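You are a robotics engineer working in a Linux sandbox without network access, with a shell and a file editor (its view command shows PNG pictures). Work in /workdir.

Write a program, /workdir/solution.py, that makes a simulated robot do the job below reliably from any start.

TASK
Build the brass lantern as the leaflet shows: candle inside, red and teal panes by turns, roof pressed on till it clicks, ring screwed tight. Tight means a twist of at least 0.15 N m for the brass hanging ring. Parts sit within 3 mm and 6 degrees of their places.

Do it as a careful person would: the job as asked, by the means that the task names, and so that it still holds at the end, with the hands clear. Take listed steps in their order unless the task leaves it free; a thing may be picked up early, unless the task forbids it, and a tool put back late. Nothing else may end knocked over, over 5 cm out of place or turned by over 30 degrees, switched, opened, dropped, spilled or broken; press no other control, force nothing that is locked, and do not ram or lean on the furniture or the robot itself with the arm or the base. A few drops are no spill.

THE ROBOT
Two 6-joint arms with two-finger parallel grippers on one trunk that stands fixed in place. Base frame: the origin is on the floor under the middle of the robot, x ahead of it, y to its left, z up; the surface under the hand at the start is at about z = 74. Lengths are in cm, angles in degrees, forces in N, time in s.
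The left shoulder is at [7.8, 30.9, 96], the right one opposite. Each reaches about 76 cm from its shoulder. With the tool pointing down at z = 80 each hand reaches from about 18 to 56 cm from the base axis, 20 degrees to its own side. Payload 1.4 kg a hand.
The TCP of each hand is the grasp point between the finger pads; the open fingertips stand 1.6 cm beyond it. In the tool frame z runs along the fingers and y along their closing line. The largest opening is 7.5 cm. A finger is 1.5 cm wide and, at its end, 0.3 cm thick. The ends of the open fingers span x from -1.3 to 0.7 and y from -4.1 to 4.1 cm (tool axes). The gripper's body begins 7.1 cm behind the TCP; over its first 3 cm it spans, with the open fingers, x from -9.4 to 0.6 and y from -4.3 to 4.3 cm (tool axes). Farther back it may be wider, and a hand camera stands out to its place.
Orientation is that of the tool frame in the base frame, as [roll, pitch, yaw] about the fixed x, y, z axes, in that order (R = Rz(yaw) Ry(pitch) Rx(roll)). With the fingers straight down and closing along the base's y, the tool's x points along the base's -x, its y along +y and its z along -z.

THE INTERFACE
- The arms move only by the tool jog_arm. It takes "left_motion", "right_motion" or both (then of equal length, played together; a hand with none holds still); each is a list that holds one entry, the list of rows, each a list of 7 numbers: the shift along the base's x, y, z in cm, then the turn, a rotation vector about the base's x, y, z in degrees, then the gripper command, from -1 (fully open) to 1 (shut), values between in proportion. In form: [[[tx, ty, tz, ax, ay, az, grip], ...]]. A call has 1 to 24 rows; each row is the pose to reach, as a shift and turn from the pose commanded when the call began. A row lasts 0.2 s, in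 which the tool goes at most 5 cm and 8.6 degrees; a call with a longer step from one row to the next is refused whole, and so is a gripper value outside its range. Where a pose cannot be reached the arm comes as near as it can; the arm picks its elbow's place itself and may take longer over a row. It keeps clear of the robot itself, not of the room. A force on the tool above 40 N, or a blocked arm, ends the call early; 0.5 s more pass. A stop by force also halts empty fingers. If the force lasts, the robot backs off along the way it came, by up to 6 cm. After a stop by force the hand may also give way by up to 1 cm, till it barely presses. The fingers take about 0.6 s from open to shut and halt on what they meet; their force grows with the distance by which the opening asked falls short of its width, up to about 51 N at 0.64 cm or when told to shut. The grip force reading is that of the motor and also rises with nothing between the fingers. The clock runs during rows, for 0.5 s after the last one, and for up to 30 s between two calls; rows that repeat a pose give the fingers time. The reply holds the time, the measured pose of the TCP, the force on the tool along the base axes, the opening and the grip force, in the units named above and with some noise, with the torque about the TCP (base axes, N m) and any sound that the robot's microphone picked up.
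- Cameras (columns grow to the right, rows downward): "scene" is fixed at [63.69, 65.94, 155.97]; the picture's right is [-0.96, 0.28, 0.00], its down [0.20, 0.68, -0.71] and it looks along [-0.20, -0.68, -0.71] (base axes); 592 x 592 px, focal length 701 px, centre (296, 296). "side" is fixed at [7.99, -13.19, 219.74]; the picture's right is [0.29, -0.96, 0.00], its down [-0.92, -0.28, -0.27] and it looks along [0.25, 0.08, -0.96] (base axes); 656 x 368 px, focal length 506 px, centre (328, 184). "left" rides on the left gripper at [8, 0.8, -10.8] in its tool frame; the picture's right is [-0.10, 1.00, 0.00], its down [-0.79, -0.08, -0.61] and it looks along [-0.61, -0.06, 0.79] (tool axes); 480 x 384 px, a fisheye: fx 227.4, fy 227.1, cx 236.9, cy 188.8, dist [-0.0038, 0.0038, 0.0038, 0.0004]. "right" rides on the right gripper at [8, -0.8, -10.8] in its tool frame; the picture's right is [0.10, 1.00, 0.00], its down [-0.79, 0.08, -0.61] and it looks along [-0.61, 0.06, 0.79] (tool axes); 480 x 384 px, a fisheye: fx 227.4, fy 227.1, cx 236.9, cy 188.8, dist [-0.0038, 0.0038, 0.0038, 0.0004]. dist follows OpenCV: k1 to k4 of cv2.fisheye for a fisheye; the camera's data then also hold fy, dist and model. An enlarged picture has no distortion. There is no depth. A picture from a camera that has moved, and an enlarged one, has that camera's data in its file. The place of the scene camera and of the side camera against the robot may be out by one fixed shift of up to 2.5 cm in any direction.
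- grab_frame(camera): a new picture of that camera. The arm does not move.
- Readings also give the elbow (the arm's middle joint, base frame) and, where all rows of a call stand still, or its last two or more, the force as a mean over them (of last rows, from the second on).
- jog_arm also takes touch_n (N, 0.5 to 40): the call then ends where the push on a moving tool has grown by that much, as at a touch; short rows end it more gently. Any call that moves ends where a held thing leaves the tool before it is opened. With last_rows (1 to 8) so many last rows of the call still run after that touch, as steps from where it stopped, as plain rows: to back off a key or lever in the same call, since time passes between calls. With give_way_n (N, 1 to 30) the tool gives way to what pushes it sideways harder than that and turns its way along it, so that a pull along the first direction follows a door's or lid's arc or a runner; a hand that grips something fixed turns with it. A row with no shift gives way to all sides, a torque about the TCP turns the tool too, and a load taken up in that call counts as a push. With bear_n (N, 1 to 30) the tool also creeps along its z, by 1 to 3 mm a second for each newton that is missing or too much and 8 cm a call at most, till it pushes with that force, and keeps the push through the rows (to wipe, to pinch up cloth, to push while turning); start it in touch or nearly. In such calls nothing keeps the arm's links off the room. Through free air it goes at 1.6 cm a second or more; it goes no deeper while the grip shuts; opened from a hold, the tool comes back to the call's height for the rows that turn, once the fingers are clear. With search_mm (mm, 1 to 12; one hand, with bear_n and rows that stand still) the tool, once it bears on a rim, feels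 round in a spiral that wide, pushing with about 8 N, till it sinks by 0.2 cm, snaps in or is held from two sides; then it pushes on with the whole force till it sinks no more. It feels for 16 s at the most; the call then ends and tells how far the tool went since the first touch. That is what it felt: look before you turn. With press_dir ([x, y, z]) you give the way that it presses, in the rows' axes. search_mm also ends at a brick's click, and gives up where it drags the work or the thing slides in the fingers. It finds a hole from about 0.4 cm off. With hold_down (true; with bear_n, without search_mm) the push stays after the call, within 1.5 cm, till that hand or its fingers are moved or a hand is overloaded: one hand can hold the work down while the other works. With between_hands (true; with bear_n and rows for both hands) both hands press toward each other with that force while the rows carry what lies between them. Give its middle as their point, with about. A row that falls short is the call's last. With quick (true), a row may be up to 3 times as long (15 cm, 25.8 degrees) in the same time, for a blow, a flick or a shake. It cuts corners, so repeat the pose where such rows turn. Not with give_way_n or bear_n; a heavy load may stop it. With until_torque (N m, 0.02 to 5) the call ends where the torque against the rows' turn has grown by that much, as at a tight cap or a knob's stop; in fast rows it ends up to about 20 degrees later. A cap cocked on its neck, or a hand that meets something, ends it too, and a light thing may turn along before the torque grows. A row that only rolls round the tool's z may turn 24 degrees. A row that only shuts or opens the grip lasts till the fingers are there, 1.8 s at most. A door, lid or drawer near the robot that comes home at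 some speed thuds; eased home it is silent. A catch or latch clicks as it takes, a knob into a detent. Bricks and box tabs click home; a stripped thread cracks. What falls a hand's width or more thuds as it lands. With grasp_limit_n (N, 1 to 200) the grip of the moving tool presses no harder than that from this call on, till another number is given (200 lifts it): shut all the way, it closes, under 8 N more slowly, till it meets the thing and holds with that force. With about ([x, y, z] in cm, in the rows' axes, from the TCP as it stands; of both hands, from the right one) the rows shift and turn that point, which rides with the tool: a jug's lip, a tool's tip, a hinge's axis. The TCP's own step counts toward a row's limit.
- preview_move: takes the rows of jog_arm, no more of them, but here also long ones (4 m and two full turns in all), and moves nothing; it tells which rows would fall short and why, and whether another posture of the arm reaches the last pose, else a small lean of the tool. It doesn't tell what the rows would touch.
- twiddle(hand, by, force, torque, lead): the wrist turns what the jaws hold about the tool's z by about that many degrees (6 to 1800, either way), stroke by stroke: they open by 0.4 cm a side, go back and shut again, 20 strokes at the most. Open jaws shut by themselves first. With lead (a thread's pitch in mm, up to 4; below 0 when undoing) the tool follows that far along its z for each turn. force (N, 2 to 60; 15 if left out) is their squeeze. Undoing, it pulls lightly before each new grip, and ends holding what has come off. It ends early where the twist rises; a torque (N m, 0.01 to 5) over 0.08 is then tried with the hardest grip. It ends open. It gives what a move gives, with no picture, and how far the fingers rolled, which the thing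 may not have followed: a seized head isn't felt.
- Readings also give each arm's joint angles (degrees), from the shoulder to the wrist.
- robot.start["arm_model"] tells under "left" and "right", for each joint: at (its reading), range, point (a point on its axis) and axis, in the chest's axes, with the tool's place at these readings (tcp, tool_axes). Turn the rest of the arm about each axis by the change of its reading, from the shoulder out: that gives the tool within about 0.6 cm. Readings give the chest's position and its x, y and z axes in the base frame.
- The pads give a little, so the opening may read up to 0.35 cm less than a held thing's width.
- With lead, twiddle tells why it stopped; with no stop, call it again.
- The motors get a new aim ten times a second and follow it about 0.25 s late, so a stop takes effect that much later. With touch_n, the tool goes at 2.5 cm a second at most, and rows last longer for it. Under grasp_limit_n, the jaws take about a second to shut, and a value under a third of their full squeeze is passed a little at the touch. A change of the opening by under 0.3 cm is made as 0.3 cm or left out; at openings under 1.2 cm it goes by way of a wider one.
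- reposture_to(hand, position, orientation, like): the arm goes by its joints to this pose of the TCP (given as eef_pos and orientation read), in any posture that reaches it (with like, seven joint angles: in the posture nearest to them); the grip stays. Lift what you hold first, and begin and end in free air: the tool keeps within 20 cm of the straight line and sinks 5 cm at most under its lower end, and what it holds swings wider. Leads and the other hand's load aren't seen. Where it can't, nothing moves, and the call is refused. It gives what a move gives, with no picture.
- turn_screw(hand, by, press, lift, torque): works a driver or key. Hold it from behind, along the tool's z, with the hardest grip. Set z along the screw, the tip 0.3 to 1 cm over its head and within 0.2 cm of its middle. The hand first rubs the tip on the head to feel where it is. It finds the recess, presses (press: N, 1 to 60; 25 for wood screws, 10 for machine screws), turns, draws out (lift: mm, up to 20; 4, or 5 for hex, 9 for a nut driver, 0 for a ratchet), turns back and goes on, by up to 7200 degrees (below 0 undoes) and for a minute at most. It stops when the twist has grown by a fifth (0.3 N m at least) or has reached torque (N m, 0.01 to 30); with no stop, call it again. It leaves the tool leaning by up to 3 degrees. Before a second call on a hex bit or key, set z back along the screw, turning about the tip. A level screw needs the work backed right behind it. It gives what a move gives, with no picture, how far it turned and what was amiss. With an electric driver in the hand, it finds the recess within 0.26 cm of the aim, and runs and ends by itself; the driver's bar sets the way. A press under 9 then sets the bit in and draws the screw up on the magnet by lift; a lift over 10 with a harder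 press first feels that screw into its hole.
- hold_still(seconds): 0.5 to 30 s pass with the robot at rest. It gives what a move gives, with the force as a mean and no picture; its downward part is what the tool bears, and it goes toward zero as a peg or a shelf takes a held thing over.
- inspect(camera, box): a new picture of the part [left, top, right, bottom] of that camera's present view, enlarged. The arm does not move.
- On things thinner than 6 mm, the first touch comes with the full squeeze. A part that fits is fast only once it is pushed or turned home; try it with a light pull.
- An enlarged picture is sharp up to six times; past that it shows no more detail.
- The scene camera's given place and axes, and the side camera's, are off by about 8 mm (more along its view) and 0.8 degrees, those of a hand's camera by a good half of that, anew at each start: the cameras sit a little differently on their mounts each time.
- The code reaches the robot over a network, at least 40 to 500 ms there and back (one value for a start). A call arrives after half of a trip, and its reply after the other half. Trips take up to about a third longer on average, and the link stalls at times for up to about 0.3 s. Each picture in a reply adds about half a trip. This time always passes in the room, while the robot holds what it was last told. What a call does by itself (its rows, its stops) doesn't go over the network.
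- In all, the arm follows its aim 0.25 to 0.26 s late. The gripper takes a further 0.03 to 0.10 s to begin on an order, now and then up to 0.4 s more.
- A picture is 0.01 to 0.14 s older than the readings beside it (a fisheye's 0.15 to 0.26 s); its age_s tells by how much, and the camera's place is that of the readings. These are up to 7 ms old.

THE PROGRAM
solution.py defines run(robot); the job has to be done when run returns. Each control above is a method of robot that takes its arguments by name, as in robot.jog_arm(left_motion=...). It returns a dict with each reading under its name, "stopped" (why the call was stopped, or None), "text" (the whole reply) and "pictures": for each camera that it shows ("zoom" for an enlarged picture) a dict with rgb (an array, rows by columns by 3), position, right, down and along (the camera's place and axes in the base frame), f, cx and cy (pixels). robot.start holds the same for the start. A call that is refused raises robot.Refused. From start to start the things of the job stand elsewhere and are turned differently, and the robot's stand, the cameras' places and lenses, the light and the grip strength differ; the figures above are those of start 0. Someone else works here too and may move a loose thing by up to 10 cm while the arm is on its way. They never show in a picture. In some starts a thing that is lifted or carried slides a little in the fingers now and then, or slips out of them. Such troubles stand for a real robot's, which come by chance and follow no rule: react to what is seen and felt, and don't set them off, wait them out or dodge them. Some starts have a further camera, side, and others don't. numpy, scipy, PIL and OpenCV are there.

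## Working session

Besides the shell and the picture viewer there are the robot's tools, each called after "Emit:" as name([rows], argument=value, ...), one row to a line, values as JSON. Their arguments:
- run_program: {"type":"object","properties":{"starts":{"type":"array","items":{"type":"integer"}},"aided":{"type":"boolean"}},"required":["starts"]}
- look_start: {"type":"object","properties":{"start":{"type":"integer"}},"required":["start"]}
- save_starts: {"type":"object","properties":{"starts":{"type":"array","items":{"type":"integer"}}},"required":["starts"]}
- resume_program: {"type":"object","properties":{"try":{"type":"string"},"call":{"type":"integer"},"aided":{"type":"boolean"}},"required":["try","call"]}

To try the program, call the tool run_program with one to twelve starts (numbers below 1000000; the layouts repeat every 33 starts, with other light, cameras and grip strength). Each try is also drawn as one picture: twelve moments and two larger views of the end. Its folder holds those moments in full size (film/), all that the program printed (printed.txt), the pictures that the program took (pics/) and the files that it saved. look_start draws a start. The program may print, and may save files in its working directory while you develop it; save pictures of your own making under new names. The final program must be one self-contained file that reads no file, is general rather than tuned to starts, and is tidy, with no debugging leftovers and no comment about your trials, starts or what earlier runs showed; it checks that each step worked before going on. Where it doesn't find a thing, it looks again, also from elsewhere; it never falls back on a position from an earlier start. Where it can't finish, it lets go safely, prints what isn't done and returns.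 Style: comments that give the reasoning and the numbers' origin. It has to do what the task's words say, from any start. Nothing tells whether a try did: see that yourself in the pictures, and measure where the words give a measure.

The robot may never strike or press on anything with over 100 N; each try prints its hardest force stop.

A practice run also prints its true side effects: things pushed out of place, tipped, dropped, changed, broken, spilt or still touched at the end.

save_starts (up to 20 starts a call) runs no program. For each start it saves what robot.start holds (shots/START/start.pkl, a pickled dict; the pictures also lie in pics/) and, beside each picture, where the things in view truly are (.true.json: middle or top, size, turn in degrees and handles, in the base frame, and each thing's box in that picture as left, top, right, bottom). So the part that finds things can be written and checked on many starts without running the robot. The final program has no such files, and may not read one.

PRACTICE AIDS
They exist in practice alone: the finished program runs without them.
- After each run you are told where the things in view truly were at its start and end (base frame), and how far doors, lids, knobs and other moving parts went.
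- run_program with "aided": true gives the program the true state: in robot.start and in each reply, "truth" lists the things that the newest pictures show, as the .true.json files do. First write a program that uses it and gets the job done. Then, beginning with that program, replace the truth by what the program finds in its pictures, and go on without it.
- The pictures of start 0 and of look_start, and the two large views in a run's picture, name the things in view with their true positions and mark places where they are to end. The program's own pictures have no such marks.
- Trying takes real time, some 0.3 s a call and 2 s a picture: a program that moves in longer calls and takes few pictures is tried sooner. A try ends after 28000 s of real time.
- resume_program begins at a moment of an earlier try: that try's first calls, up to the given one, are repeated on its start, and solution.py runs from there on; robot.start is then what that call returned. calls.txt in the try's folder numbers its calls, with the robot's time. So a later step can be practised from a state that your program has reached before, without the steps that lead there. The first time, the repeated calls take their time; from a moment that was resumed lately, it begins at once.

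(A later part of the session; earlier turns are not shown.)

```bash
cd /workdir && cat src/3_vision.py src/4_world.py
```

```text
# ------------------------------------------------------------------------------------------------------ vision

def camera_pose(picture):
    axes = np.c_[picture["right"], picture["down"], picture["along"]]
    return pose(picture["position"], Rotation.from_matrix(axes).as_matrix())


def paints(rgb):
    """How much each white-balanced pixel looks like each paint (0 to 1), by its hue, saturation and brightness."""
    hsv = cv2.cvtColor(np.ascontiguousarray(rgb, np.float32), cv2.COLOR_RGB2HSV)
    h, s, v = (hsv[..., 0] + 90) % 360 - 90, hsv[..., 1], hsv[..., 2]
    lit = ramp(v, 8, 20)
    glare = 0.2 * ramp(v, 190, 230)  # pales the brass
    return np.stack([ramp(s + glare, 0.35, 0.55) * ramp(h, 15, 26) * ramp(h - 100 * glare, 75, 62) * lit,
                     ramp(s, 0.25, 0.42) * ramp(h, 18, 10) * ramp(h, -45, -28) * lit,
                     ramp(s, 0.12, 0.3) * ramp(h, 80, 120) * ramp(h, 225, 200) * lit,
                     ramp(s, 0.05, 0.11) * ramp(s, 0.42, 0.3) * ramp(h, 10, 22) * ramp(h, 75, 60) * ramp(v, 45, 65),
                     ramp(s, 0.22, 0.35) * ramp(h, 14, 21) * ramp(h, 48, 40) * lit,
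                     ramp(s, 0.45, 0.3) * ramp(v, 85, 60),
                     ramp(s, 0.1, 0.24) * ramp(h, 20, 10) * ramp(h, -45, -28) * lit], -1)


def sample(image, where):
    where = where.astype(np.float32)
    return cv2.remap(image, where[..., 0], where[..., 1], cv2.INTER_LINEAR, borderMode=cv2.BORDER_REPLICATE)


def hidden(points, triangles):
    """Which points (camera coordinates) lie more than 0.6 mm behind one of the triangles."""
    corners = triangles.transpose(0, 2, 1)
    solve = inv(corners[np.abs(np.linalg.det(corners)) > 1e-7]).astype(np.float32)
    limit = (1 + 0.06 / norm(points, axis=1)).astype(np.float32)
    behind = np.zeros(len(points), bool)
    for i in range(0, len(solve), 128):
        a, b, c = (solve[i:i + 128, j] @ points.T.astype(np.float32) for j in range(3))
        behind |= ((np.minimum(np.minimum(a, b), c) >= 0) & (a + b + c > limit)).any(0)
    return behind


class View:
    """A picture, and the fitting of shapes to it. Poses are in the camera's frame."""

    def __init__(self, camera, picture, white):
        self.camera, self.rgb, self.read_pose = camera, picture["rgb"], camera_pose(picture)
        self.focal = np.array([picture["f"], picture.get("fy", picture["f"])])
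        self.centre = np.array([picture["cx"], picture["cy"]]) - 0.5
        self.lens = [*picture["dist"][::-1], 1] if picture.get("model") == "fisheye" else None
        self.size = np.array(self.rgb.shape[1::-1])
        image = self.rgb.astype(np.float32) / np.float32(white)
        self.soft = cv2.GaussianBlur(image, (0, 0), 0.9)
        self.level = cv2.GaussianBlur(image.mean(2), (0, 0), 6) + 25
        self.gradients = [cv2.Scharr(self.soft, -1, 1, 0) / 32, cv2.Scharr(self.soft, -1, 0, 1) / 32]
        self.paints = paints(self.soft)
        self.blockers = np.zeros((0, 3, 3))

    def pixels(self, points):
        if self.lens is None:
            return points[..., :2] / np.maximum(points[..., 2:], 1e-3) * self.focal + self.centre
        t = np.arctan2(norm(points[..., :2], axis=-1, keepdims=True), points[..., 2:])
        return unit(points[..., :2]) * t * np.polyval(self.lens, t * t) * self.focal + self.centre

    def rays(self, pixels):
        """For pictures without distortion."""
        x = (pixels - self.centre) / self.focal
        return unit(np.concatenate([x, np.ones_like(x[..., :1])], -1))

    def shows(self, pixels, margin=3):
        return ((pixels > margin) & (pixels < self.size - 1 - margin)).all(-1)

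    def paint_at(self, pixels, paint):
        at = np.clip(np.rint(pixels), 0, self.size - 1).astype(int)
        return self.paints[at[..., 1], at[..., 0], paint]

    def outline(self, shape, T, step, creases=False):
        """Points every step pixels along the edges that should show; outer ones have the background beside them."""
        facing = np.einsum("ejk,ek->ej", shape.normals, unit(inv(T)[:3, 3] - shape.ends.mean(1)))
        rim = facing[:, 0] * facing[:, 1] < 0
        sharp = (facing.min(1) > 0) & ((shape.normals[:, 0] * shape.normals[:, 1]).sum(1) < 0.85)
        edge = np.flatnonzero(rim | (sharp & creases))
        ends = unit(apply(T, shape.ends[edge]))
        lengths = norm(ends[:, 0] - ends[:, 1], axis=1) * self.focal[0] / step
        marks = np.r_[0, np.cumsum(lengths)]
        at = np.arange(0.5, marks[-1])
        i = np.searchsorted(marks, at) - 1
        t, edge = ((at - marks[i]) / lengths[i])[:, None], edge[i]
        points = shape.ends[edge, 0] * (1 - t) + shape.ends[edge, 1] * t
        seen, own = apply(T, points), apply(T, shape.triangles)
        pixels = self.pixels(seen)
        keep = self.shows(pixels) & (seen[:, 2] > 1)
        keep[keep] = ~hidden(seen[keep], own)
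        whole = keep.sum() + 0.6 * (~self.shows(pixels)).sum()
        keep[keep] = ~hidden(seen[keep], self.blockers)
        points, pixels, edge = points[keep], pixels[keep], edge[keep]

        def direction(v):
            return self.pixels(apply(T, points + 0.01 * unit(v))) - pixels

        normals = unit(direction(shape.ends[edge, 1] - shape.ends[edge, 0]))[:, ::-1] * [1, -1]
        outward = direction((shape.normals[edge] * np.abs(facing[edge, ::-1, None])).sum(1))
        normals[(outward * normals).sum(1) < 0] *= -1
        outer = rim[edge]
        outer[outer] = ~hidden(self.rays(pixels[outer] + 2.5 * normals[outer]) * 1000, own)
        return SimpleNamespace(points=points, pixels=pixels, normals=normals, outer=outer, paint=shape.paint[edge],
                               visible=len(points) / max(whole, 1), scale=self.focal[0] / norm(seen, axis=1).mean())

    def edges_near(self, line, reach):
        """Along each point's normal: where the picture has edges, and how much each looks like the one sought."""
        def strength(g):
            grey = g.mean(-1, keepdims=True)
            return np.sqrt(grey[..., 0] ** 2 + ((g - grey) ** 2).sum(-1))

        t = np.arange(-reach - 1, reach + 2)
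        n = line.normals[:, None]
        along = n[..., ::-1] * [1, -1]
        at = line.pixels[:, None] + n * t[:, None]
        gx, gy = (sum(sample(g, at + k * along) for k in (-2, 0, 2)) / 3 for g in self.gradients)
        across = strength(gx * n[..., :1] + gy * n[..., 1:])
        aslant = strength(gx * along[..., :1] + gy * along[..., 1:])[:, 1:-1]
        a, b, c, at = across[:, :-2], across[:, 1:-1], across[:, 2:], at[:, 1:-1]
        peak = (b > a) & (b >= c) & self.shows(at, 1)
        where = t[1:-1] + np.where(peak, 0.5 * (a - c) / np.minimum(a - 2 * b + c, -1e-6), 0)
        contrast = (b / sample(self.level, at) / 0.012) ** 3  # grain stays under 1.2 % a pixel
        weight = peak * contrast / (1 + contrast) * ramp(aslant / (b + 1e-6), 0.7, 0.3)
        # Glossy rims mirror the table, so the paint is also looked for up to 3 mm farther in.
        beyond, near, *deep = (self.paint_at(at + k * n, line.paint[:, None]) for k in (3, -3, -7, -0.3 * line.scale))
        border = (0.06 + 0.94 * np.maximum(near, 0.6 * np.maximum(*deep))) * (1 - 0.8 * beyond)
        return where, weight * np.where(line.outer[:, None], border, 0.25)

    def refine(self, shape, T, spread, blurs, prior=None):
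        """Pulls the shape onto the edges, with ever less blur (pixels). spread says how far off prior may be.

        Gives the pose, its information matrix, the share of the outline in view and how much of that found an edge.
        """
        prior = T if prior is None else prior
        stiffness = np.diag(1 / np.square(spread))
        for blur in blurs:
            line = self.outline(shape, T, 7 if blur > 1 else 5, creases=blur <= 2)
            if line.outer.sum() < 12:
                return SimpleNamespace(T=T, info=np.zeros((6, 6)), visible=0.0, quality=0.0, score=0.0)
            where, weight = self.edges_near(line, int(3 * blur + 2))
            for _ in range(5):
                now, *moved = (((self.pixels(apply(T, line.points + d)) - line.pixels) * line.normals).sum(1)
                               for d in np.r_[np.zeros((1, 3)), np.eye(3) * 1e-3])
                slope = (np.array(moved) - now).T * 1e3
                J = np.c_[slope, np.radians(np.cross(line.points, slope))]
                gap = where - now[:, None]
                pull = weight * np.exp(-0.5 * (gap / blur) ** 2)
                total = pull.sum(1) + 1e-9
                trust = total / (total + 0.08)
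                W = trust / (2 * blur) ** 2  # neighbouring points err together, hence twice the blur
                info = J.T @ (J * W[:, None])
                push = J.T @ (W * (pull * gap).sum(1) / total) + stiffness @ offset(T, prior)
                T = nudge(T, np.linalg.solve(info + stiffness, push))
        return SimpleNamespace(T=T, info=info, visible=line.visible, quality=trust[line.outer].mean(),
                               score=(trust.mean() + trust[line.outer].mean()) / 2)

    def slide(self, shape, T, reach, grain=4):
        """Shifts the outline by up to reach pixels to where it best encloses its paint. Gives score and pose."""
        line = self.outline(shape, T, grain + 3)
        if line.outer.sum() < 8:
            return 0.0, T
        pixels, normals, paint = (a[line.outer] for a in (line.pixels, line.normals, line.paint))
        steps = grain * np.arange(-(reach // grain), reach // grain + 1)
        shifts = np.stack(np.meshgrid(steps, steps), -1).reshape(-1, 1, 2)
        score = (self.paint_at(pixels - grain * normals + shifts, paint)
                 - 0.8 * self.paint_at(pixels + grain * normals + shifts, paint)).mean(1)
        middle = pixels.mean(0)
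        turn = np.cross(self.rays(middle), self.rays(middle + shifts[score.argmax(), 0]))
        return score.max(), pose(R=rot(np.degrees(turn))) @ T

    def fit(self, shape, guesses, spread, reach):
        """The best fit from rough poses that may be reach (cm) off. Much blur catches more, but can lead astray."""
        blurs = (14, 9, 6, 4, 2, 1.4, 1, 0.7)
        reach = int(min(90, reach * self.focal[0] / norm(guesses[0][:3, 3])))
        slid = sorted((self.slide(shape, T, reach) for T in guesses), key=lambda s: -s[0])
        fits = [self.refine(shape, T, spread, blurs[1:]) for _, T in slid[:3]]
        if len(guesses) == 1:
            fits += [self.refine(shape, guesses[0], spread, blurs[first:]) for first in (0, 4)]
        return max(fits, key=lambda fit: fit.score)


def zoom_box(picture, points):
    """The box to ask of a camera so that the enlargement shows points (camera coordinates), or None."""
    size = np.array(picture["rgb"].shape[1::-1])
    focal, centre, fisheye = picture["f"], np.array([picture["cx"], picture["cy"]]), picture.get("model") == "fisheye"

    def to_pixels(x):
        r = norm(x, axis=-1, keepdims=True)
        return unit(x) * (np.arctan(r) if fisheye else r) * focal + centre

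    def to_plane(pixels):
        r = norm(pixels - centre, axis=-1, keepdims=True) / focal
        return unit(pixels - centre) * (np.tan(np.minimum(r, 1.3)) if fisheye else r)

    points = points[points[:, 2] > 0.45 * norm(points, axis=1)]
    flat = points[:, :2] / points[:, 2:]
    flat = flat[((to_pixels(flat) > 0) & (to_pixels(flat) < size)).all(1)]
    if len(flat) < 8:
        return None
    low, high = flat.min(0), flat.max(0)
    side = max((high - low).max(), size.max() / focal / 12)
    middle, half = to_pixels((low + high) / 2), 20.0
    # An enlargement is the square round the box's corners on the undistorted plane.
    for _ in range(12):
        box = np.clip([middle - half, middle + half], 0, size)
        corners = to_plane(np.array(list(itertools.product(*box.T))))
        middle = np.clip(middle + to_pixels((low + high) / 2) - to_pixels((corners.min(0) + corners.max(0)) / 2), 0, size)
        half *= np.sqrt(side / np.ptp(corners, axis=0).max())
    return np.rint(box).astype(int).ravel().tolist()


def table_tint(colours):
    """The commonest tint among colours, of which most are the grey table's: the camera's colour cast."""
    colours = colours[(colours.min(1) > 45) & (colours.max(1) < 245)].astype(float)
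    if len(colours) < 30:
        return np.array([1.09, 1.0, 0.86])  # warm room light
    tints = np.log(colours[:, [0, 2]] / colours[:, 1:2])
    tint = np.array([0.1, -0.15])
    for width in (0.15, 0.1, 0.05, 0.03, 0.03):
        weight = np.exp(-0.5 * ((tints - tint) ** 2).sum(1) / width ** 2) + 1e-30
        tint = weight @ tints / weight.sum()
    return np.exp([tint[0], 0, tint[1]])


def arc(radius, z, span, count=12):
    a = np.radians(np.linspace(-span, span, count))
    return np.c_[radius * np.cos(a), radius * np.sin(a), np.full(count, z)]


def lattice(xs, ys, zs):
    return np.array(list(itertools.product(xs, ys, zs)), float)


# Rough looks for wide pictures: a thing's paint, points on it and points just beside it (x toward the camera).
ROUGH = {
    "frame": (BRASS, np.r_[arc(6.2, FLOOR, 165), arc(3, FLOOR, 150, 6)], arc(10.2, 0, 100)),
    "roof": (BRASS, np.r_[arc(6.2, 1.2, 165), arc(2.5, 5, 150, 6)], arc(9.6, 0.5, 130)),
    "candle": (WAX, lattice([1.3], [-1.4, 0, 1.4], [1.2, 3, 4.5, 6.2]),
               np.r_[lattice([0], [-3.2, 3.2], [1, 3, 5, 6.5]), arc(3.4, 0, 40, 3), [[-3.2, 0, 7.5]]]),
    "bead": (RED, arc(1.1, 1.5, 160, 9), np.r_[arc(2.7, 0.6, 90, 6), arc(-2.6, 2.2, 60, 4)]),
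    "ring": (BRASS, np.r_[arc(0.6, 0.9, 150, 6), [[0, 0, 4.7], [0, 0, 1.7]]],
             np.r_[arc(2.4, 0.3, 90, 6), lattice([0], [-2.7, 2.7], [3.2, 4.7]), [[-1.5, 0, 6]]]),
    "rack": (WOOD, np.r_[arc(3.5, 0.8, 160, 9), arc(6.5, 0.8, 165)], arc(15, 0, 170, 18)),
}


def likely_places(view, C, name, look):
    """The spots on the table that most have a thing's rough look in a wide picture taken from C, as (score, xy)."""
    paint, on, beside = look
    large = name in ("frame", "roof", "rack")
    step = 1.2 if large else 0.6
    spots = lattice(np.arange(16, 84, step), np.arange(-70, 62, step), [TABLE])  # all that the arms can reach
    toward = unit((C[:3, 3] - spots) * [1, 1, 0])
    axes = np.stack([toward, np.cross([0, 0, 1], toward), np.broadcast_to([0, 0, 1.0], toward.shape)], 1)

    def share(points, unseen):
        pixels = view.pixels(apply(inv(C), spots[:, None] + points @ axes))
        likeness = view.paint_at(pixels, paint)
        if name in ("rack", "frame"):  # panes may stand in them
            likeness = 0.8 * likeness + view.paint_at(pixels, RED) + view.paint_at(pixels, TEAL)
        return np.where(view.shows(pixels), likeness, unseen).mean(1)

    score = share(on, 0) - share(beside, 0.5)
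    score[score > 0.2] *= ~hidden(apply(inv(C), spots[score > 0.2] + on.mean(0) * [0, 0, 1]), view.blockers)
    places = []
    while len(places) < 6 and score.max() > 0.25:
        near = norm(spots - spots[score.argmax()], axis=1) < (10 if large else 4)
        places.append((score.max(), spots[near & (score > score.max() - 0.05)].mean(0)[:2]))
        score[near] = 0
    return places


# ------------------------------------------------------------------------------------------------- calibration

# How far things may be off, one standard deviation each. A hand: its six joints' zeros, its camera's mount
# (shift, turn) and its shoulder's place. A fixed camera: shift and turn. After the robot's description.
HAND_DOUBT = [1.2, 0.8, 0.8, 4, 2, 2] + [0.45, 0.45, 0.7, 0.4, 0.4, 0.4] + [1.6, 0.6, 0.6]
FIXED_DOUBT = [1.5, 1.5, 2, 0.8, 0.8, 0.8]
SCATTER = np.diag(np.square([0.05] * 3 + [0.1] * 3))  # what play in the joints leaves of a calibrated camera's pose


def droop(q):
    """How far the links bend under their own weight beyond what the motors read (measured with the hand cameras)."""
    upper, fore, hand = np.sin(np.radians(np.cumsum(q[1:4]) - [0, FOREARM_CRANK, 0]))
    return np.array([0, 0.32 * upper + 0.19 * fore + 0.07 * hand, 0.19 * fore + 0.07 * hand, 0.46 * hand,
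                     0.16 * np.cos(np.radians(q[4])), 0])


def covariance(fit, is_round=False):
    """Of a fitted pose, as a nudge; a round thing's facets say nothing about its turn."""
    return inv(fit.info + 1e-3 * np.eye(6)) + np.diag([0, 0, 0, 0, 0, 1e6 * is_round])


class Survey:
    """Least squares over all sightings for the errors of arms and cameras and the places of things on the table."""

    def __init__(self, mounts):
        self.mounts = mounts  # nominal camera poses: in the tool's frame for the hands, else in the base frame
        self.doubt = {camera: np.array(HAND_DOUBT if camera in SIDE else FIXED_DOUBT) for camera in mounts}
        self.prior = {camera: 0 * doubt for camera, doubt in self.doubt.items()}
        self.value = dict(self.prior)
        self.current, self.sightings = {}, []

    def tool(self, hand, q, errors=None):
        """Where the tool truly is when the joints read q."""
        errors = self.value[hand] if errors is None else errors
        return pose(errors[12:]) @ forward(hand, q + errors[:6] + droop(q))

    def joints(self, hand, T):
        """The readings that truly put the tool at T, and the room left: cm of stretch, or a cm per 5 degrees."""
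        errors = self.value[hand]
        true, stretch = inverse(hand, pose(-errors[12:]) @ T)
        q = true - errors[:6]
        q = q - droop(q - droop(q))
        # The robot keeps a hand's camera ahead of its trunk, or above it and off the shoulder (found by previews).
        eye = apply(forward(hand, q), self.mounts[hand][:3, 3])
        body = max(2 * (eye[0] - 19.7), min(eye[2] - 92, norm((eye - shoulder(hand))[:2]) - 10.5))
        return q, min(stretch, body, np.minimum(q - JOINT_MIN, JOINT_MAX - q).min() / 5)

    def mount(self, hand, errors=None):
        return nudge(self.mounts[hand], (self.value[hand] if errors is None else errors)[6:12])

    def camera(self, camera, q, errors=None):
        if camera in SIDE:
            return self.tool(camera, q, errors) @ self.mount(camera, errors)
        return nudge(self.mounts[camera], self.value[camera] if errors is None else errors)

    def joints_in(self, view):
        return inverse(view.camera, view.read_pose @ inv(self.mounts[view.camera]))[0] if view.camera in SIDE else None

    def camera_of(self, view):
        return self.camera(view.camera, self.joints_in(view))

    def place(self, name):
        return standing(*self.value[self.current[name]])

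    def put(self, name, T):
        """The thing may have moved: its earlier sightings now only serve the calibration."""
        key = self.current[name] = (name, len(self.value))
        self.prior[key] = self.value[key] = np.array([T[0, 3], T[1, 3], yaw_of(T)])
        self.doubt[key] = np.array([5.0, 5, 20])

    def add(self, view, name, fit):
        """Takes in a sighting of a thing, or with no name of the camera's own fingers."""
        lever = carried(fit.T)
        spread = covariance(fit, PERIOD.get(name) == 0) + lever @ SCATTER @ lever.T
        self.sightings.append(SimpleNamespace(camera=view.camera, q=self.joints_in(view), key=self.current.get(name),
                                              T=fit.T, scale=inv(np.linalg.cholesky(spread)), J=None))
        for _ in range(3):
            self.improve()

    def miss(self, s, values):
        errors = values[:len(self.doubt[s.camera])]
        if s.key is None:
            return s.scale @ offset(s.T, inv(self.mount(s.camera, errors)))
        return s.scale @ offset(s.T, inv(self.camera(s.camera, s.q, errors)) @ standing(*values[-3:]))

    def improve(self):
        """One Gauss-Newton step. Once the errors are roughly known, sightings that disagree count for less."""
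        stops = np.cumsum([len(v) for v in self.value.values()])
        index = {key: np.arange(stop - len(v), stop) for (key, v), stop in zip(self.value.items(), stops)}
        x, prior, doubt = (np.concatenate([d[key] for key in index]) for d in (self.value, self.prior, self.doubt))
        A, b = np.diag(doubt ** -2.0), (prior - x) / doubt ** 2
        for s in self.sightings:
            i = np.r_[index[s.camera], index.get(s.key, [])].astype(int)
            miss = self.miss(s, x[i])
            settled = self.count(s.camera) > 6
            if s.J is None or not settled:
                s.J = np.array([self.miss(s, x[i] + d) - miss for d in 1e-3 * np.eye(len(i))]).T * 1e3
            weight = min(1.0, 5 / (norm(miss) + 1e-9)) if settled else 1.0
            A[np.ix_(i, i)] += weight * s.J.T @ s.J
            b[i] -= weight * s.J.T @ miss
        x = x + np.linalg.solve(A, b)
        self.value = {key: x[i] for key, i in index.items()}

    def count(self, camera):
        return sum(s.camera == camera and s.key is not None for s in self.sightings)
```

```bash
cd /workdir && cat src/6_bench.py
```

```text
# ------------------------------------------------------------------------------------- looking and getting about

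GOOD_FIT = 0.55  # a right fit finds 0.7 to 0.9 of its outline, a wrong one up to 0.4


def parking(hand, turn):
    """Drawn back and high, where the hand's camera overlooks its side of the table; turn is toward the middle."""
    heading = SIDE[hand] * turn
    return tool_at(shoulder(hand) + rot([0, 0, heading]) @ [25.5, 0, 9], heading, 22)


class Bench:
    """The two arms, the cameras and what is known about the things on the table."""

    def __init__(self, robot):
        self.robot = robot
        self.pictures = robot.start["pictures"]
        self.survey = Survey({camera: (inv(read_pose(robot.start, camera)) if camera in SIDE else np.eye(4))
                              @ camera_pose(picture) for camera, picture in self.pictures.items()})
        self.arms = {hand: Arm(robot, hand, self.survey) for hand in SIDE}
        self.white = {camera: table_tint(np.zeros((0, 3))) for camera in self.pictures}
        # What stands in or on a thing, as (name, pose in that thing's frame).
        self.contents = {"frame": [], "rack": [(name, pose([x, y, 0.8])) for name, x in (("red pane", -5), ("teal pane", 5))
                                               for y in (-8, 0, 8)]}
        self.litter = []  # corners of a part that has fallen

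    def other(self, arm):
        return self.arms["left" if arm.hand == "right" else "right"]

    def loaded(self):
        """The arm that holds a part, or None."""
        return next((arm for arm in self.arms.values() if arm.load), None)

    def place(self, name):
        return self.survey.place(name)

    def shape(self, name):
        """A thing with its contents. The ring is left out, since its turn changes."""
        return sum((SHAPES[part].at(T) for part, T in self.contents.get(name, []) if part != "ring"), SHAPES[name])

    def things(self, without=()):
        """Name and pose of all that stands on the table, and of its contents."""
        return [(part, self.place(name) @ T) for name in self.survey.current if name not in without
                for part, T in [(name, np.eye(4))] + self.contents.get(name, [])]

    # ---- getting about

    def obstacles(self, without=()):
        """Upright cylinders (x, y, radius, top) round all known things."""
        cylinders = [(0, 0, 1000, TABLE)]
        for part, T in self.things(without):
            for x, y, radius, top in BULK[part]:
                p = apply(T, [x, y, top])
                cylinders.append((p[0], p[1], radius, p[2]))
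        return np.array(cylinders + [(x, y, 1, z) for x, y, z in self.litter if "litter" not in without])

    def hands_apart(self, arm, poses):
        """The least gap between the hands, beyond the 4 cm or so on which the robot insists."""
        own, other = balls_at(arm.balls(), poses), balls_at(self.other(arm).balls(), [self.other(arm).tool()])
        return (norm(own[:, None, :3] - other[:, :3], axis=2) - own[:, 3:] - other[:, 3]).min() - 4

    def clearance(self, arm, poses):
        """The least gap between the hand, at any of poses, and the things or the table."""
        return least_gap(balls_at(arm.balls(), poses), self.obstacles())

    def grip_clearance(self, T, opening, name):
        """The gap between a hand at T and all things but the one it reaches for."""
        return least_gap(balls_at(hand_balls(opening), [T]), self.obstacles([name])[1:])

    def withdraw(self, arm):
        """Straight up until hand and load are clear of everything, or as far as the arm reaches."""
        here = arm.tool()
        rises = list(itertools.takewhile(lambda z: z == 0 or arm.room(up(z) @ here) > 0.2, range(14)))
        rise = next((z for z in rises if self.clearance(arm, [up(z) @ here]) > 1.5), rises[-1])
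        if rise:
            arm.glide(up(rise) @ here, 0.7)

    def reach(self, arm, T):
        """Goes to T, by way of raised and drawn-back poses where the direct way is tight. Says whether it could."""
        def detours(A):
            back = rot([0, 0, arm.heading_to(A)])[:, 0]
            poses = [pose([0, 0, z] - r * back) @ A for r in (0, 7, 15) for z in (0, 5, 11, 18, 26) if r or z]
            return [[]] + [[arm.joints(V)] for V in poses if arm.room(V) > 0.6]

        def length(way):
            return np.abs(np.diff([arm.q, *way], axis=0)[:, :4]).max(1).sum()

        self.withdraw(arm)
        wanted = min(3.0, self.clearance(arm, [arm.tool(), T]) - 0.15)
        apart = min(2.0, self.hands_apart(arm, [arm.tool()]) - 0.3)
        if self.hands_apart(arm, [T]) < apart:
            return False
        ways = [a + b + [arm.joints(T)] for a, b in itertools.product(detours(arm.tool()), detours(T))]
        gaps, previews = {}, 0
        for needed in (wanted, min(1.2, wanted - 0.5), min(0.3, wanted - 1)):
            for i, way in enumerate(sorted(ways, key=length)):
                path = [q for a, b in zip([arm.q, *way], way) for q in np.linspace(a, b, int(max(abs(b - a)) / 3) + 2)]
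                if i not in gaps:
                    poses = [self.survey.tool(arm.hand, q) for q in path]
                    gaps[i] = self.clearance(arm, poses) if self.hands_apart(arm, poses) >= apart else -np.inf
                if gaps[i] >= needed and previews < 8:
                    if arm.can_follow(path):
                        arm.sweep(way)
                        return True
                    gaps[i], previews = -np.inf, previews + 1
        return False

    def travel(self, arm, T):
        """Through free air to T; the other arm makes way if need be."""
        if arm.room(T) < 0:
            raise Trouble("a place is out of the %s arm's reach" % arm.hand)
        other = self.other(arm)
        if not (self.reach(arm, T) or self.reach(other, parking(other.hand, -30)) and self.reach(arm, T)):
            raise Trouble("the %s arm has no clear way" % arm.hand)

    def park(self, arm, turn=0):
        if norm(offset(parking(arm.hand, turn), arm.tool())) > 3:
            self.travel(arm, parking(arm.hand, turn))

    # ---- looking

    def cameras(self, arm):
        """That arm's camera, the other's and the fixed ones."""
        return sorted(self.pictures, key=lambda camera: (camera != arm.hand, camera not in SIDE))

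    def wide(self, camera):
        """A whole picture; the table in it sets the camera's white balance."""
        picture = self.robot.grab_frame(camera=camera)["pictures"][camera]
        view = View(camera, picture, self.white[camera])
        table = lattice(np.arange(36, 66), np.arange(-45, 45), [TABLE])
        pixels = view.pixels(apply(inv(self.survey.camera_of(view)), table))
        x, y = pixels[view.shows(pixels)].astype(int).T
        self.white[camera] = table_tint(cv2.blur(view.rgb, (3, 3))[y, x])
        return View(camera, picture, self.white[camera])

    def zoom(self, camera, points, margin):
        """An enlarged picture of points (base frame) and margin (cm) round them, or None if they are out of view."""
        C = self.survey.camera(camera, self.arms[camera].q if camera in SIDE else None)
        seen = apply(inv(C), points)[:, None] + margin * lattice([-1, 1], [-1, 1], [0])
        box = zoom_box(self.pictures[camera], seen.reshape(-1, 3))
        if box is None:
            return None
        return View(camera, self.robot.inspect(camera=camera, box=box)["pictures"]["zoom"], self.white[camera])

    def mask(self, view, subject, near=np.inf):
        """Tells the view what may hide the subject, expected near a point: hands, their loads and the larger things."""
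        shapes = [SHAPES[part].at(T) for part, T in self.things(without=(subject, "bead"))
                  if part != "ring" and (part != subject or norm(T[:3, 3] - near) > 3)]
        for arm in self.arms.values():
            T = self.survey.tool(arm.hand, self.survey.joints_in(view)) if arm.hand == view.camera else arm.tool()
            shapes.append((fingers_shape(arm.opening - 0.1) + PALM).at(T))
            if arm.load and arm.load.name != subject:
                shapes.append(SHAPES[arm.load.name].at(T @ arm.load.T))
        view.blockers = apply(inv(self.survey.camera_of(view)), np.concatenate([s.triangles for s in shapes]))

    def sight(self, camera, name, guess, lost=False):
        """Looks for a thing at about guess and, if it stands there, records it. Says whether it did."""
        shape = self.shape(name)
        rough = self.survey.count(camera) < (3 if camera in SIDE else 1)
        reach = (2.5 if lost else 1.0) + 1.0 * rough + 2.0 * (lost and name == "rack")
        view = self.zoom(camera, apply(guess, shape.corners()), reach)
        if view is None:
            return False
        self.mask(view, name)
        C = self.survey.camera_of(view)
        lean, sink = (4, 1.5) if rough else (0.5, 0.2)
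        spread = [1.5, 1.5, sink, lean, lean, 10 if PERIOD[name] else 0.1]
        turns = np.arange(0, 360 if len(self.contents.get(name, [])) > 1 else PERIOD[name] or 1, 10) if lost else [0]
        fit = view.fit(shape, [inv(C) @ guess @ spin(a) for a in turns], spread, reach)
        T = C @ fit.T
        if fit.visible < (0.55 if lost else 0.3):
            return False
        if fit.quality < GOOD_FIT or lean_of(T) > 3 * lean + 1.5 or abs(T[2, 3] - TABLE) > 3 * sink + 0.4:
            return False
        if lost or (not rough and (np.abs(offset(guess, T)[[0, 1, 5]]) > [0.25, 0.25, 1.5]).any()):
            self.survey.put(name, T)
        self.survey.add(view, name, fit)
        return True

    def confirm_place(self, name, arm):
        """Checks, first with that arm's camera, that a thing is still where it was."""
        was = self.place(name)
        seen = any(self.sight(camera, name, was) for camera in self.cameras(arm))
        if not seen or norm(offset(was, self.place(name))[:3]) > 1.5:
            raise Trouble("the %s isn't where it was" % name)

    def locate(self, view, name, guess, spread, reach, turns=(0,)):
        """Fits a thing that may be reach (cm) from guess; spread is as for refine. None if it isn't there."""
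        self.mask(view, name, guess[:3, 3])
        T = inv(self.survey.camera_of(view)) @ guess
        spread = np.array(spread) * [1, 1, 1, 1, 1, 1 if PERIOD[name] else 0.02]
        fit = view.fit(self.shape(name), [T @ spin(a) for a in turns], spread, reach)
        fit.info = fit.info + np.diag(1 / np.square(spread))
        dbg('   locate', view.camera, name, fit.quality, fit.visible, offset(T, fit.T))
        return fit if fit.quality > GOOD_FIT else None

    def spot(self, camera, name, guess, spread, reach, turns=(0,)):
        """Where a camera sees a part that should be near guess, in any pose, or None."""
        view = self.zoom(camera, apply(guess, SHAPES[name].corners()), reach)
        fit = view and self.locate(view, name, guess, spread, reach, turns)
        return fit and self.survey.camera_of(view) @ fit.T

    def find(self, name, views=None):
        """Searches the whole table: with every camera, then again with the free hands turned to other sides."""
        self.survey.current.pop(name, None)
        for turn in (None, 0, 25, -25, 45):
            if turn is not None:
                views = None
                for arm in self.arms.values():
                    self.park(arm, turn)
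            views = views or [self.wide(camera) for camera in self.pictures]
            for view in views:
                self.mask(view, name)
            spots = [(score, view.camera, xy) for view in views
                     for score, xy in likely_places(view, self.survey.camera_of(view), name, ROUGH[name])]
            taken = self.obstacles()[1:]
            spots = [s for s in spots if (norm(taken[:, :2] - s[2], axis=1) > taken[:, 2] - 0.5).all()]
            # A spot on which several cameras agree is no picture in the leaflet and nothing on the floor.
            spots.sort(key=lambda s, every=tuple(spots): -s[0] - sum(o[0] for o in every if norm(o[2] - s[2]) < 4))
            for _, camera, xy in spots[:8]:
                if self.sight(camera, name, standing(*xy), lost=True):
                    return
        raise Trouble("the %s is nowhere to be seen standing on the table" % name)

    def vantage(self, arm, target, distance, turn=0, tilt=25):
        """A clear pose from which the hand's camera sees target just beyond the fingertips, near the one asked."""
        options = []
        for more_turn, more_tilt, farther in itertools.product((0, -15, 15, -35, 35), (0, -10, 10, 20), (0, 5, 10, 18)):
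            T = tool_at([0, 0, 0], bearing(target - shoulder(arm.hand)) + turn + more_turn, tilt + more_tilt)
            sight_line = rot([22, 0, 0])[:, 2] * (distance + farther)
            T[:3, 3] = target - apply(T @ self.survey.mount(arm.hand), sight_line)
            options.append((abs(more_turn) / 15 + abs(more_tilt) / 10 + farther / 5, T))
        for _, T in sorted(options, key=lambda option: option[0]):
            if arm.room(T) > 1.5 and min(self.clearance(arm, [T]), self.hands_apart(arm, [T])) > 4:
                return T
        return None

    def visit(self, arm, name, distance=26, turn=0, tilt=25):
        """Goes to look at a thing from near by, and searches for it if it isn't there any more."""
        for _ in range(3):
            T = self.vantage(arm, apply(self.place(name), self.shape(name).middle()), distance, turn, tilt)
            if T is not None:
                self.travel(arm, T)
            if self.sight(arm.hand, name, self.place(name)):
                return
            self.find(name)
            turn += 20
        raise Trouble("the %s can't be made out from near by" % name)

    def sight_fingers(self, arm):
        """Ties the hand's camera to its fingers."""
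        shape = fingers_shape(arm.opening)
        view = self.zoom(arm.hand, apply(arm.tool(), lattice([0], [-4, 0, 4], [-3, 1.5])), 0.8)
        fit = view.refine(shape, inv(self.survey.mount(arm.hand)), [0.5] * 3 + [0.4] * 3, (16, 12, 8, 5, 3, 2, 1, 1))
        if fit.quality > GOOD_FIT:
            self.survey.add(view, None, fit)

    def take_stock(self):
        """Finds the kit, and calibrates each arm by looking at the frame from five quite different postures."""
        for arm in self.arms.values():
            self.park(arm)
        views = [self.wide(camera) for camera in self.pictures]
        self.find("frame", views)
        for camera in self.pictures:
            self.sight(camera, "frame", self.place("frame"))
        for name in ("roof", "rack", "candle"):
            self.find(name, views)
        for arm in self.arms.values():
            arm.open_to(5.5)
            self.sight_fingers(arm)
            arm.open_to(7.5)
            for distance, turn, tilt in ((36, 0, 25), (30, -45, 12), (29, 0, 0), (30, 45, 12), (30, 20, 36)):
                self.visit(arm, "frame", distance, turn * SIDE[arm.hand], tilt)
            self.park(arm)
        views = [self.wide(camera) for camera in self.pictures]
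        for name in ("bead", "ring"):
            self.find(name, views)
        # There is table for sure between the things and, as the robot stands square to it, up to the nearest one.
        feet = np.concatenate([apply(T, SHAPES[name].corners())[:, :2] for name, T in self.things()])
        self.table = ConvexHull(np.r_[feet, np.minimum(feet, [feet[:, 0].min() + 1.5, np.inf])]).equations
```

```bash
cd /workdir && cat src/7_plan.py
```

```text
# ---------------------------------------------------------------------------------------------------- planning

def hold(height, pad, period, tilts, opening, widths, force, approach):
    """How a part is held.

    The point of its axis at height goes to pad (x and z in the tool's frame), and the same grip fits every period
    degrees round it. Tool tilts are listed best first: more tilt reaches farther, but lowers the hand's camera.
    The hand comes down from approach above with the given opening, and squeezes with force (N).
    """
    return SimpleNamespace(**locals())


PANE_HOLD = hold(7.1, (0.1, 1.2), 180, (35, 30, 40, 25, 20, 45, 15, 10, 5, 0), 7.0, [PANE_WIDTH], 30, 4)
HOLD = {"candle": hold(5.4, (-0.1, 0.7), 15, (20, 25, 15, 30, 10, 35, 0, 40), 7.0, [4.4], 35, 6),
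        "red pane": PANE_HOLD, "teal pane": PANE_HOLD,
        "roof": hold(7.0, (-0.2, 0.4), 60, (25, 30, 20, 35, 40, 10, 45, 50, 55, 60, 0), 6.0, [2.6], 50, 6.5),
        "bead": hold(1.2, (0.0, 0.75), 15, (30, 35, 25, 40, 45, 20, 15, 5), 6.0, [3.35], 30, 4),
        "ring": hold(3.2, (-0.35, 0.25), 90, (35, 40, 30, 45, 25, 50, 15, 5), 6.0, [0.7, 3.7], 35, 5),
        "fallen pane": hold(7.3, (0.1, 0.6), 180, (), 7.0, [PANE_WIDTH], 40, 5),
        "stud": hold(9.0, (0.0, 0.7), 15, (), 3.5, [0.8], 50, 6)}
ROOF_SEAT = 10.57  # height of the roof's rim in the frame once it has clicked
BEAD_SEAT = ROOF_SEAT + NECK_TOP
RING_SEAT = BEAD_SEAT + BEAD_HEIGHT


def grip(name, tilt):
    """The tool's pose in the part's frame."""
    how = HOLD[name]
    return tool_at([0, 0, how.height], 0, tilt) @ pose([-how.pad[0], 0, -how.pad[1]])


def leaflet():
    """The steps: part, seat in the frame, height at which it enters, turns that fit the seat, and usual hand.

    Once a part has left the place where it waited, astray is the point where it was last known to be.
    """
    steps = [("candle", spin(30) @ up(FLOOR), POST_TOP, 60, "right")]  # at these turns the fingers pass the posts
    steps += [("teal pane" if k % 2 else "red pane", spin(30 + 60 * k) @ pose([PANE_RADIUS, 0, FLOOR]), POST_TOP, 180, "left")
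              for k in (0, 2, 4, 1, 3, 5)]
    steps += [("roof", up(ROOF_SEAT), POST_TOP, 60, "right"),
              ("bead", up(BEAD_SEAT), ROOF_SEAT + STUD_TOP, 15, "right"),
              ("ring", up(RING_SEAT), ROOF_SEAT + STUD_TOP, 15, "right")]
    return [SimpleNamespace(name=name, seat=seat, depth=mouth - seat[2, 3], period=period, hand=hand,
                            astray=None, placed=False, fastened=False)
            for name, seat, mouth, period, hand in steps]


def facing(arm, P, period, count=1):
    """The count turns of P, by multiples of period, whose x points most nearly away from the arm's shoulder."""
    away = arm.heading_to(P) - yaw_of(P)
    return [P @ spin(a) for a in sorted(range(0, 360, period), key=lambda a: abs(wrap(a - away)))[:count]]


class Planner(Bench):
    """Chooses grips, and keeps the frame where the arms can work on it."""

    def __init__(self, robot):
        super().__init__(robot)
        self.todo = leaflet()

    def source(self, step):
        """Where the step's part waits. Panes leave the rack in the order of their steps."""
        if "pane" not in step.name:
            return self.place(step.name)
        waiting = [id(s) for s in self.todo if "pane" in s.name]
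        return self.place("rack") @ self.contents["rack"][waiting.index(id(step)) - len(waiting)][1]

    def pick_options(self, arm, step):
        """For each tilt at which the arm can take the part: the cost, and the part's pose turned to suit the grip."""
        how, options = HOLD[step.name], {}
        for P, tilt in itertools.product(facing(arm, self.source(step), how.period, 11), how.tilts):
            T = P @ grip(step.name, tilt)
            room = arm.room(T, up(how.approach) @ T)
            if room > 0.3:
                gap = self.grip_clearance(T, how.opening, "rack" if "pane" in step.name else step.name)
                cost = abs(wrap(yaw_of(P) - arm.heading_to(P))) / 40 + 4 * max(0, 1.5 - room) + 4 * max(0, 1.5 - gap)
                if gap > 0 and cost < options.get(tilt, [np.inf])[0]:
                    options[tilt] = (cost, P)
        return options

    def seat_room(self, arm, step, F, tilt):
        """The arm's room over the seat with the frame at F; the ring must also be turned there."""
        G = grip(step.name, tilt)
        turns = (-35, 35) if step.name == "ring" else (0,)
        return max(arm.room(*[P @ up(z) @ spin(a) @ G for a in turns for z in (0, step.depth + 2)])
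                   for P in facing(arm, F @ step.seat, step.period))

    def choose_grip(self, step):
        """The arm, the part's pose and the tool's pose in it that reach both part and seat most comfortably."""
        options = []
        for arm in self.arms.values():
            for tilt, (cost, P) in self.pick_options(arm, step).items():
                room = self.seat_room(arm, step, self.place("frame"), tilt)
                cost += 0.4 * HOLD[step.name].tilts.index(tilt) + 5 * (arm.hand != step.hand) + 4 * max(0, 2.5 - room)
                if room > 0.2:
                    options.append((cost, arm, P, grip(step.name, tilt)))
        if not options:
            raise Trouble("neither arm can carry the %s to its place" % step.name)
        return min(options, key=lambda option: option[0])[1:]

    def carriers(self, step):
        """Each arm that has the step's part or can take it, with the largest tilt of the tool worth counting on."""
        if step is self.todo[0] and self.loaded():
            return [(self.loaded(), 180 - lean_of(self.loaded().load.T))]
        if step.astray is not None:
            return []
        most = 45 if "pane" in step.name or step.name == "ring" else 35
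        tilts = {arm: self.pick_options(arm, step) for arm in self.arms.values()}
        return [(arm, min(max(tilts[arm]), most)) for arm in tilts if tilts[arm]]

    def free_spots(self):
        """Places on the table to which the frame can slide in a straight line."""
        here, things = self.place("frame")[:2, 3], self.obstacles(without=["frame"])[1:]

        def gaps(xy):
            return norm(things[:, :2] - np.linspace(here, xy, 20)[:, None], axis=2).min(0) - things[:, 2] - 8.3

        spots = lattice(np.arange(34, 58, 1.5), np.arange(-15, 16, 1.5), [1])
        spots = spots[(spots @ self.table.T).max(1) < -2.5, :2]
        return [here] + [xy for xy in spots if (gaps(xy) > np.minimum(3.0, gaps(here) - 0.1)).all()]

    def arrange(self):
        """If the next step is out of reach, or on an empty frame any step, moves the frame to the best free spot."""
        carriers = [self.carriers(step) for step in self.todo]

        def shortfalls(F, spare_tilt):
            return np.array([min([max(0, 2 - self.seat_room(arm, step, F, tilt - spare_tilt)) + 0.4 * (arm.hand != step.hand)
                                  for arm, tilt in able] or [0]) for step, able in zip(self.todo, carriers)])

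        def cost(T):
            weights = 1 + 6 * 0.5 ** np.arange(len(self.todo))  # later steps can have the frame moved again
            return weights @ shortfalls(T, 5) + 0.05 * norm(offset(F, T)[:3]) + 0.005 * abs(offset(F, T)[5])

        empty = not self.contents["frame"]
        for _ in range(4):
            F = self.place("frame")
            now = shortfalls(F, 0)[:None if empty else 1]
            dbg('short', now)
            if now.max() < 0.5:
                return
            # The left arm, which brings the panes, does best with a slot square to it.
            goal = min((standing(*xy, yaw_of(F) + wrap(bearing(xy - shoulder("left")[:2]) + 30 - yaw_of(F), 60) + a)
                        for xy in self.free_spots() for a in ((0, 60) if empty else (0, 60, -60))), key=cost)
            dbg('goal', goal[:2, 3], yaw_of(goal), shortfalls(goal, 5))
            if (now < shortfalls(goal, 0)[:len(now)] + 0.4).all():
                return
            if empty:  # its six sides are alike, so they are just numbered anew
                F = F @ spin(offset(F, goal)[5] - wrap(offset(F, goal)[5], 60))
                self.survey.put("frame", F)
            if (np.abs(offset(F, goal)[[0, 1, 5]]) < [1.2, 1.2, 5]).all():
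                return
            if not empty or shortfalls(F, 0).max() >= 0.5:
                self.slide_frame(goal)

    def slide_frame(self, goal):
        """Takes the frame by a post and slides it over the table, as far toward goal as one grip allows."""
        F, free, options = self.place("frame"), [arm for arm in self.arms.values() if not arm.load], []
        for arm, post, side, tilt, share in itertools.product(free, range(0, 360, 60), (-90, 90),
                                                              (25, 35, 45, 55, 65), (1, 0.7, 0.4)):
            G = spin(post) @ tool_at([6.5, 0, POST_TOP - 1.1], side, tilt) @ pose([0.1, 0, -0.7])
            end = nudge(F, offset(F, goal) * share)
            room = arm.room(up(4) @ F @ G, F @ G, end @ G, up(4) @ end @ G)
            if room > 0.8 and min(self.grip_clearance(T @ G, 4, "frame") for T in (F, end)) > 1.5:
                options.append((tilt / 20 - min(room, 2.5) - 10 * share, arm, G, end))
        if not options:
            raise Trouble("the frame is out of reach")
        _, arm, G, end = min(options, key=lambda option: option[0])
        self.park(self.other(arm))
        arm.open_to(4)
        self.travel(arm, up(4) @ F @ G)
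        self.confirm_place("frame", arm)
        arm.descend(self.place("frame") @ G, 0.2)
        arm.shut(45)
        dbg('post', arm.hand, arm.opening, end[:2, 3], yaw_of(end))
        if not 1.1 < arm.opening < 2.0:  # a post is 1.6 cm thick
            raise Trouble("the frame's post wasn't gripped")
        arm.glide(end @ G, 0.6)
        arm.settle(end @ G, 0.25, tries=2)
        self.survey.put("frame", arm.tool() @ inv(G))
        arm.let_go(2.5)
        arm.glide(up(4) @ arm.tool())
        self.visit(arm, "frame")
        self.park(arm)
```

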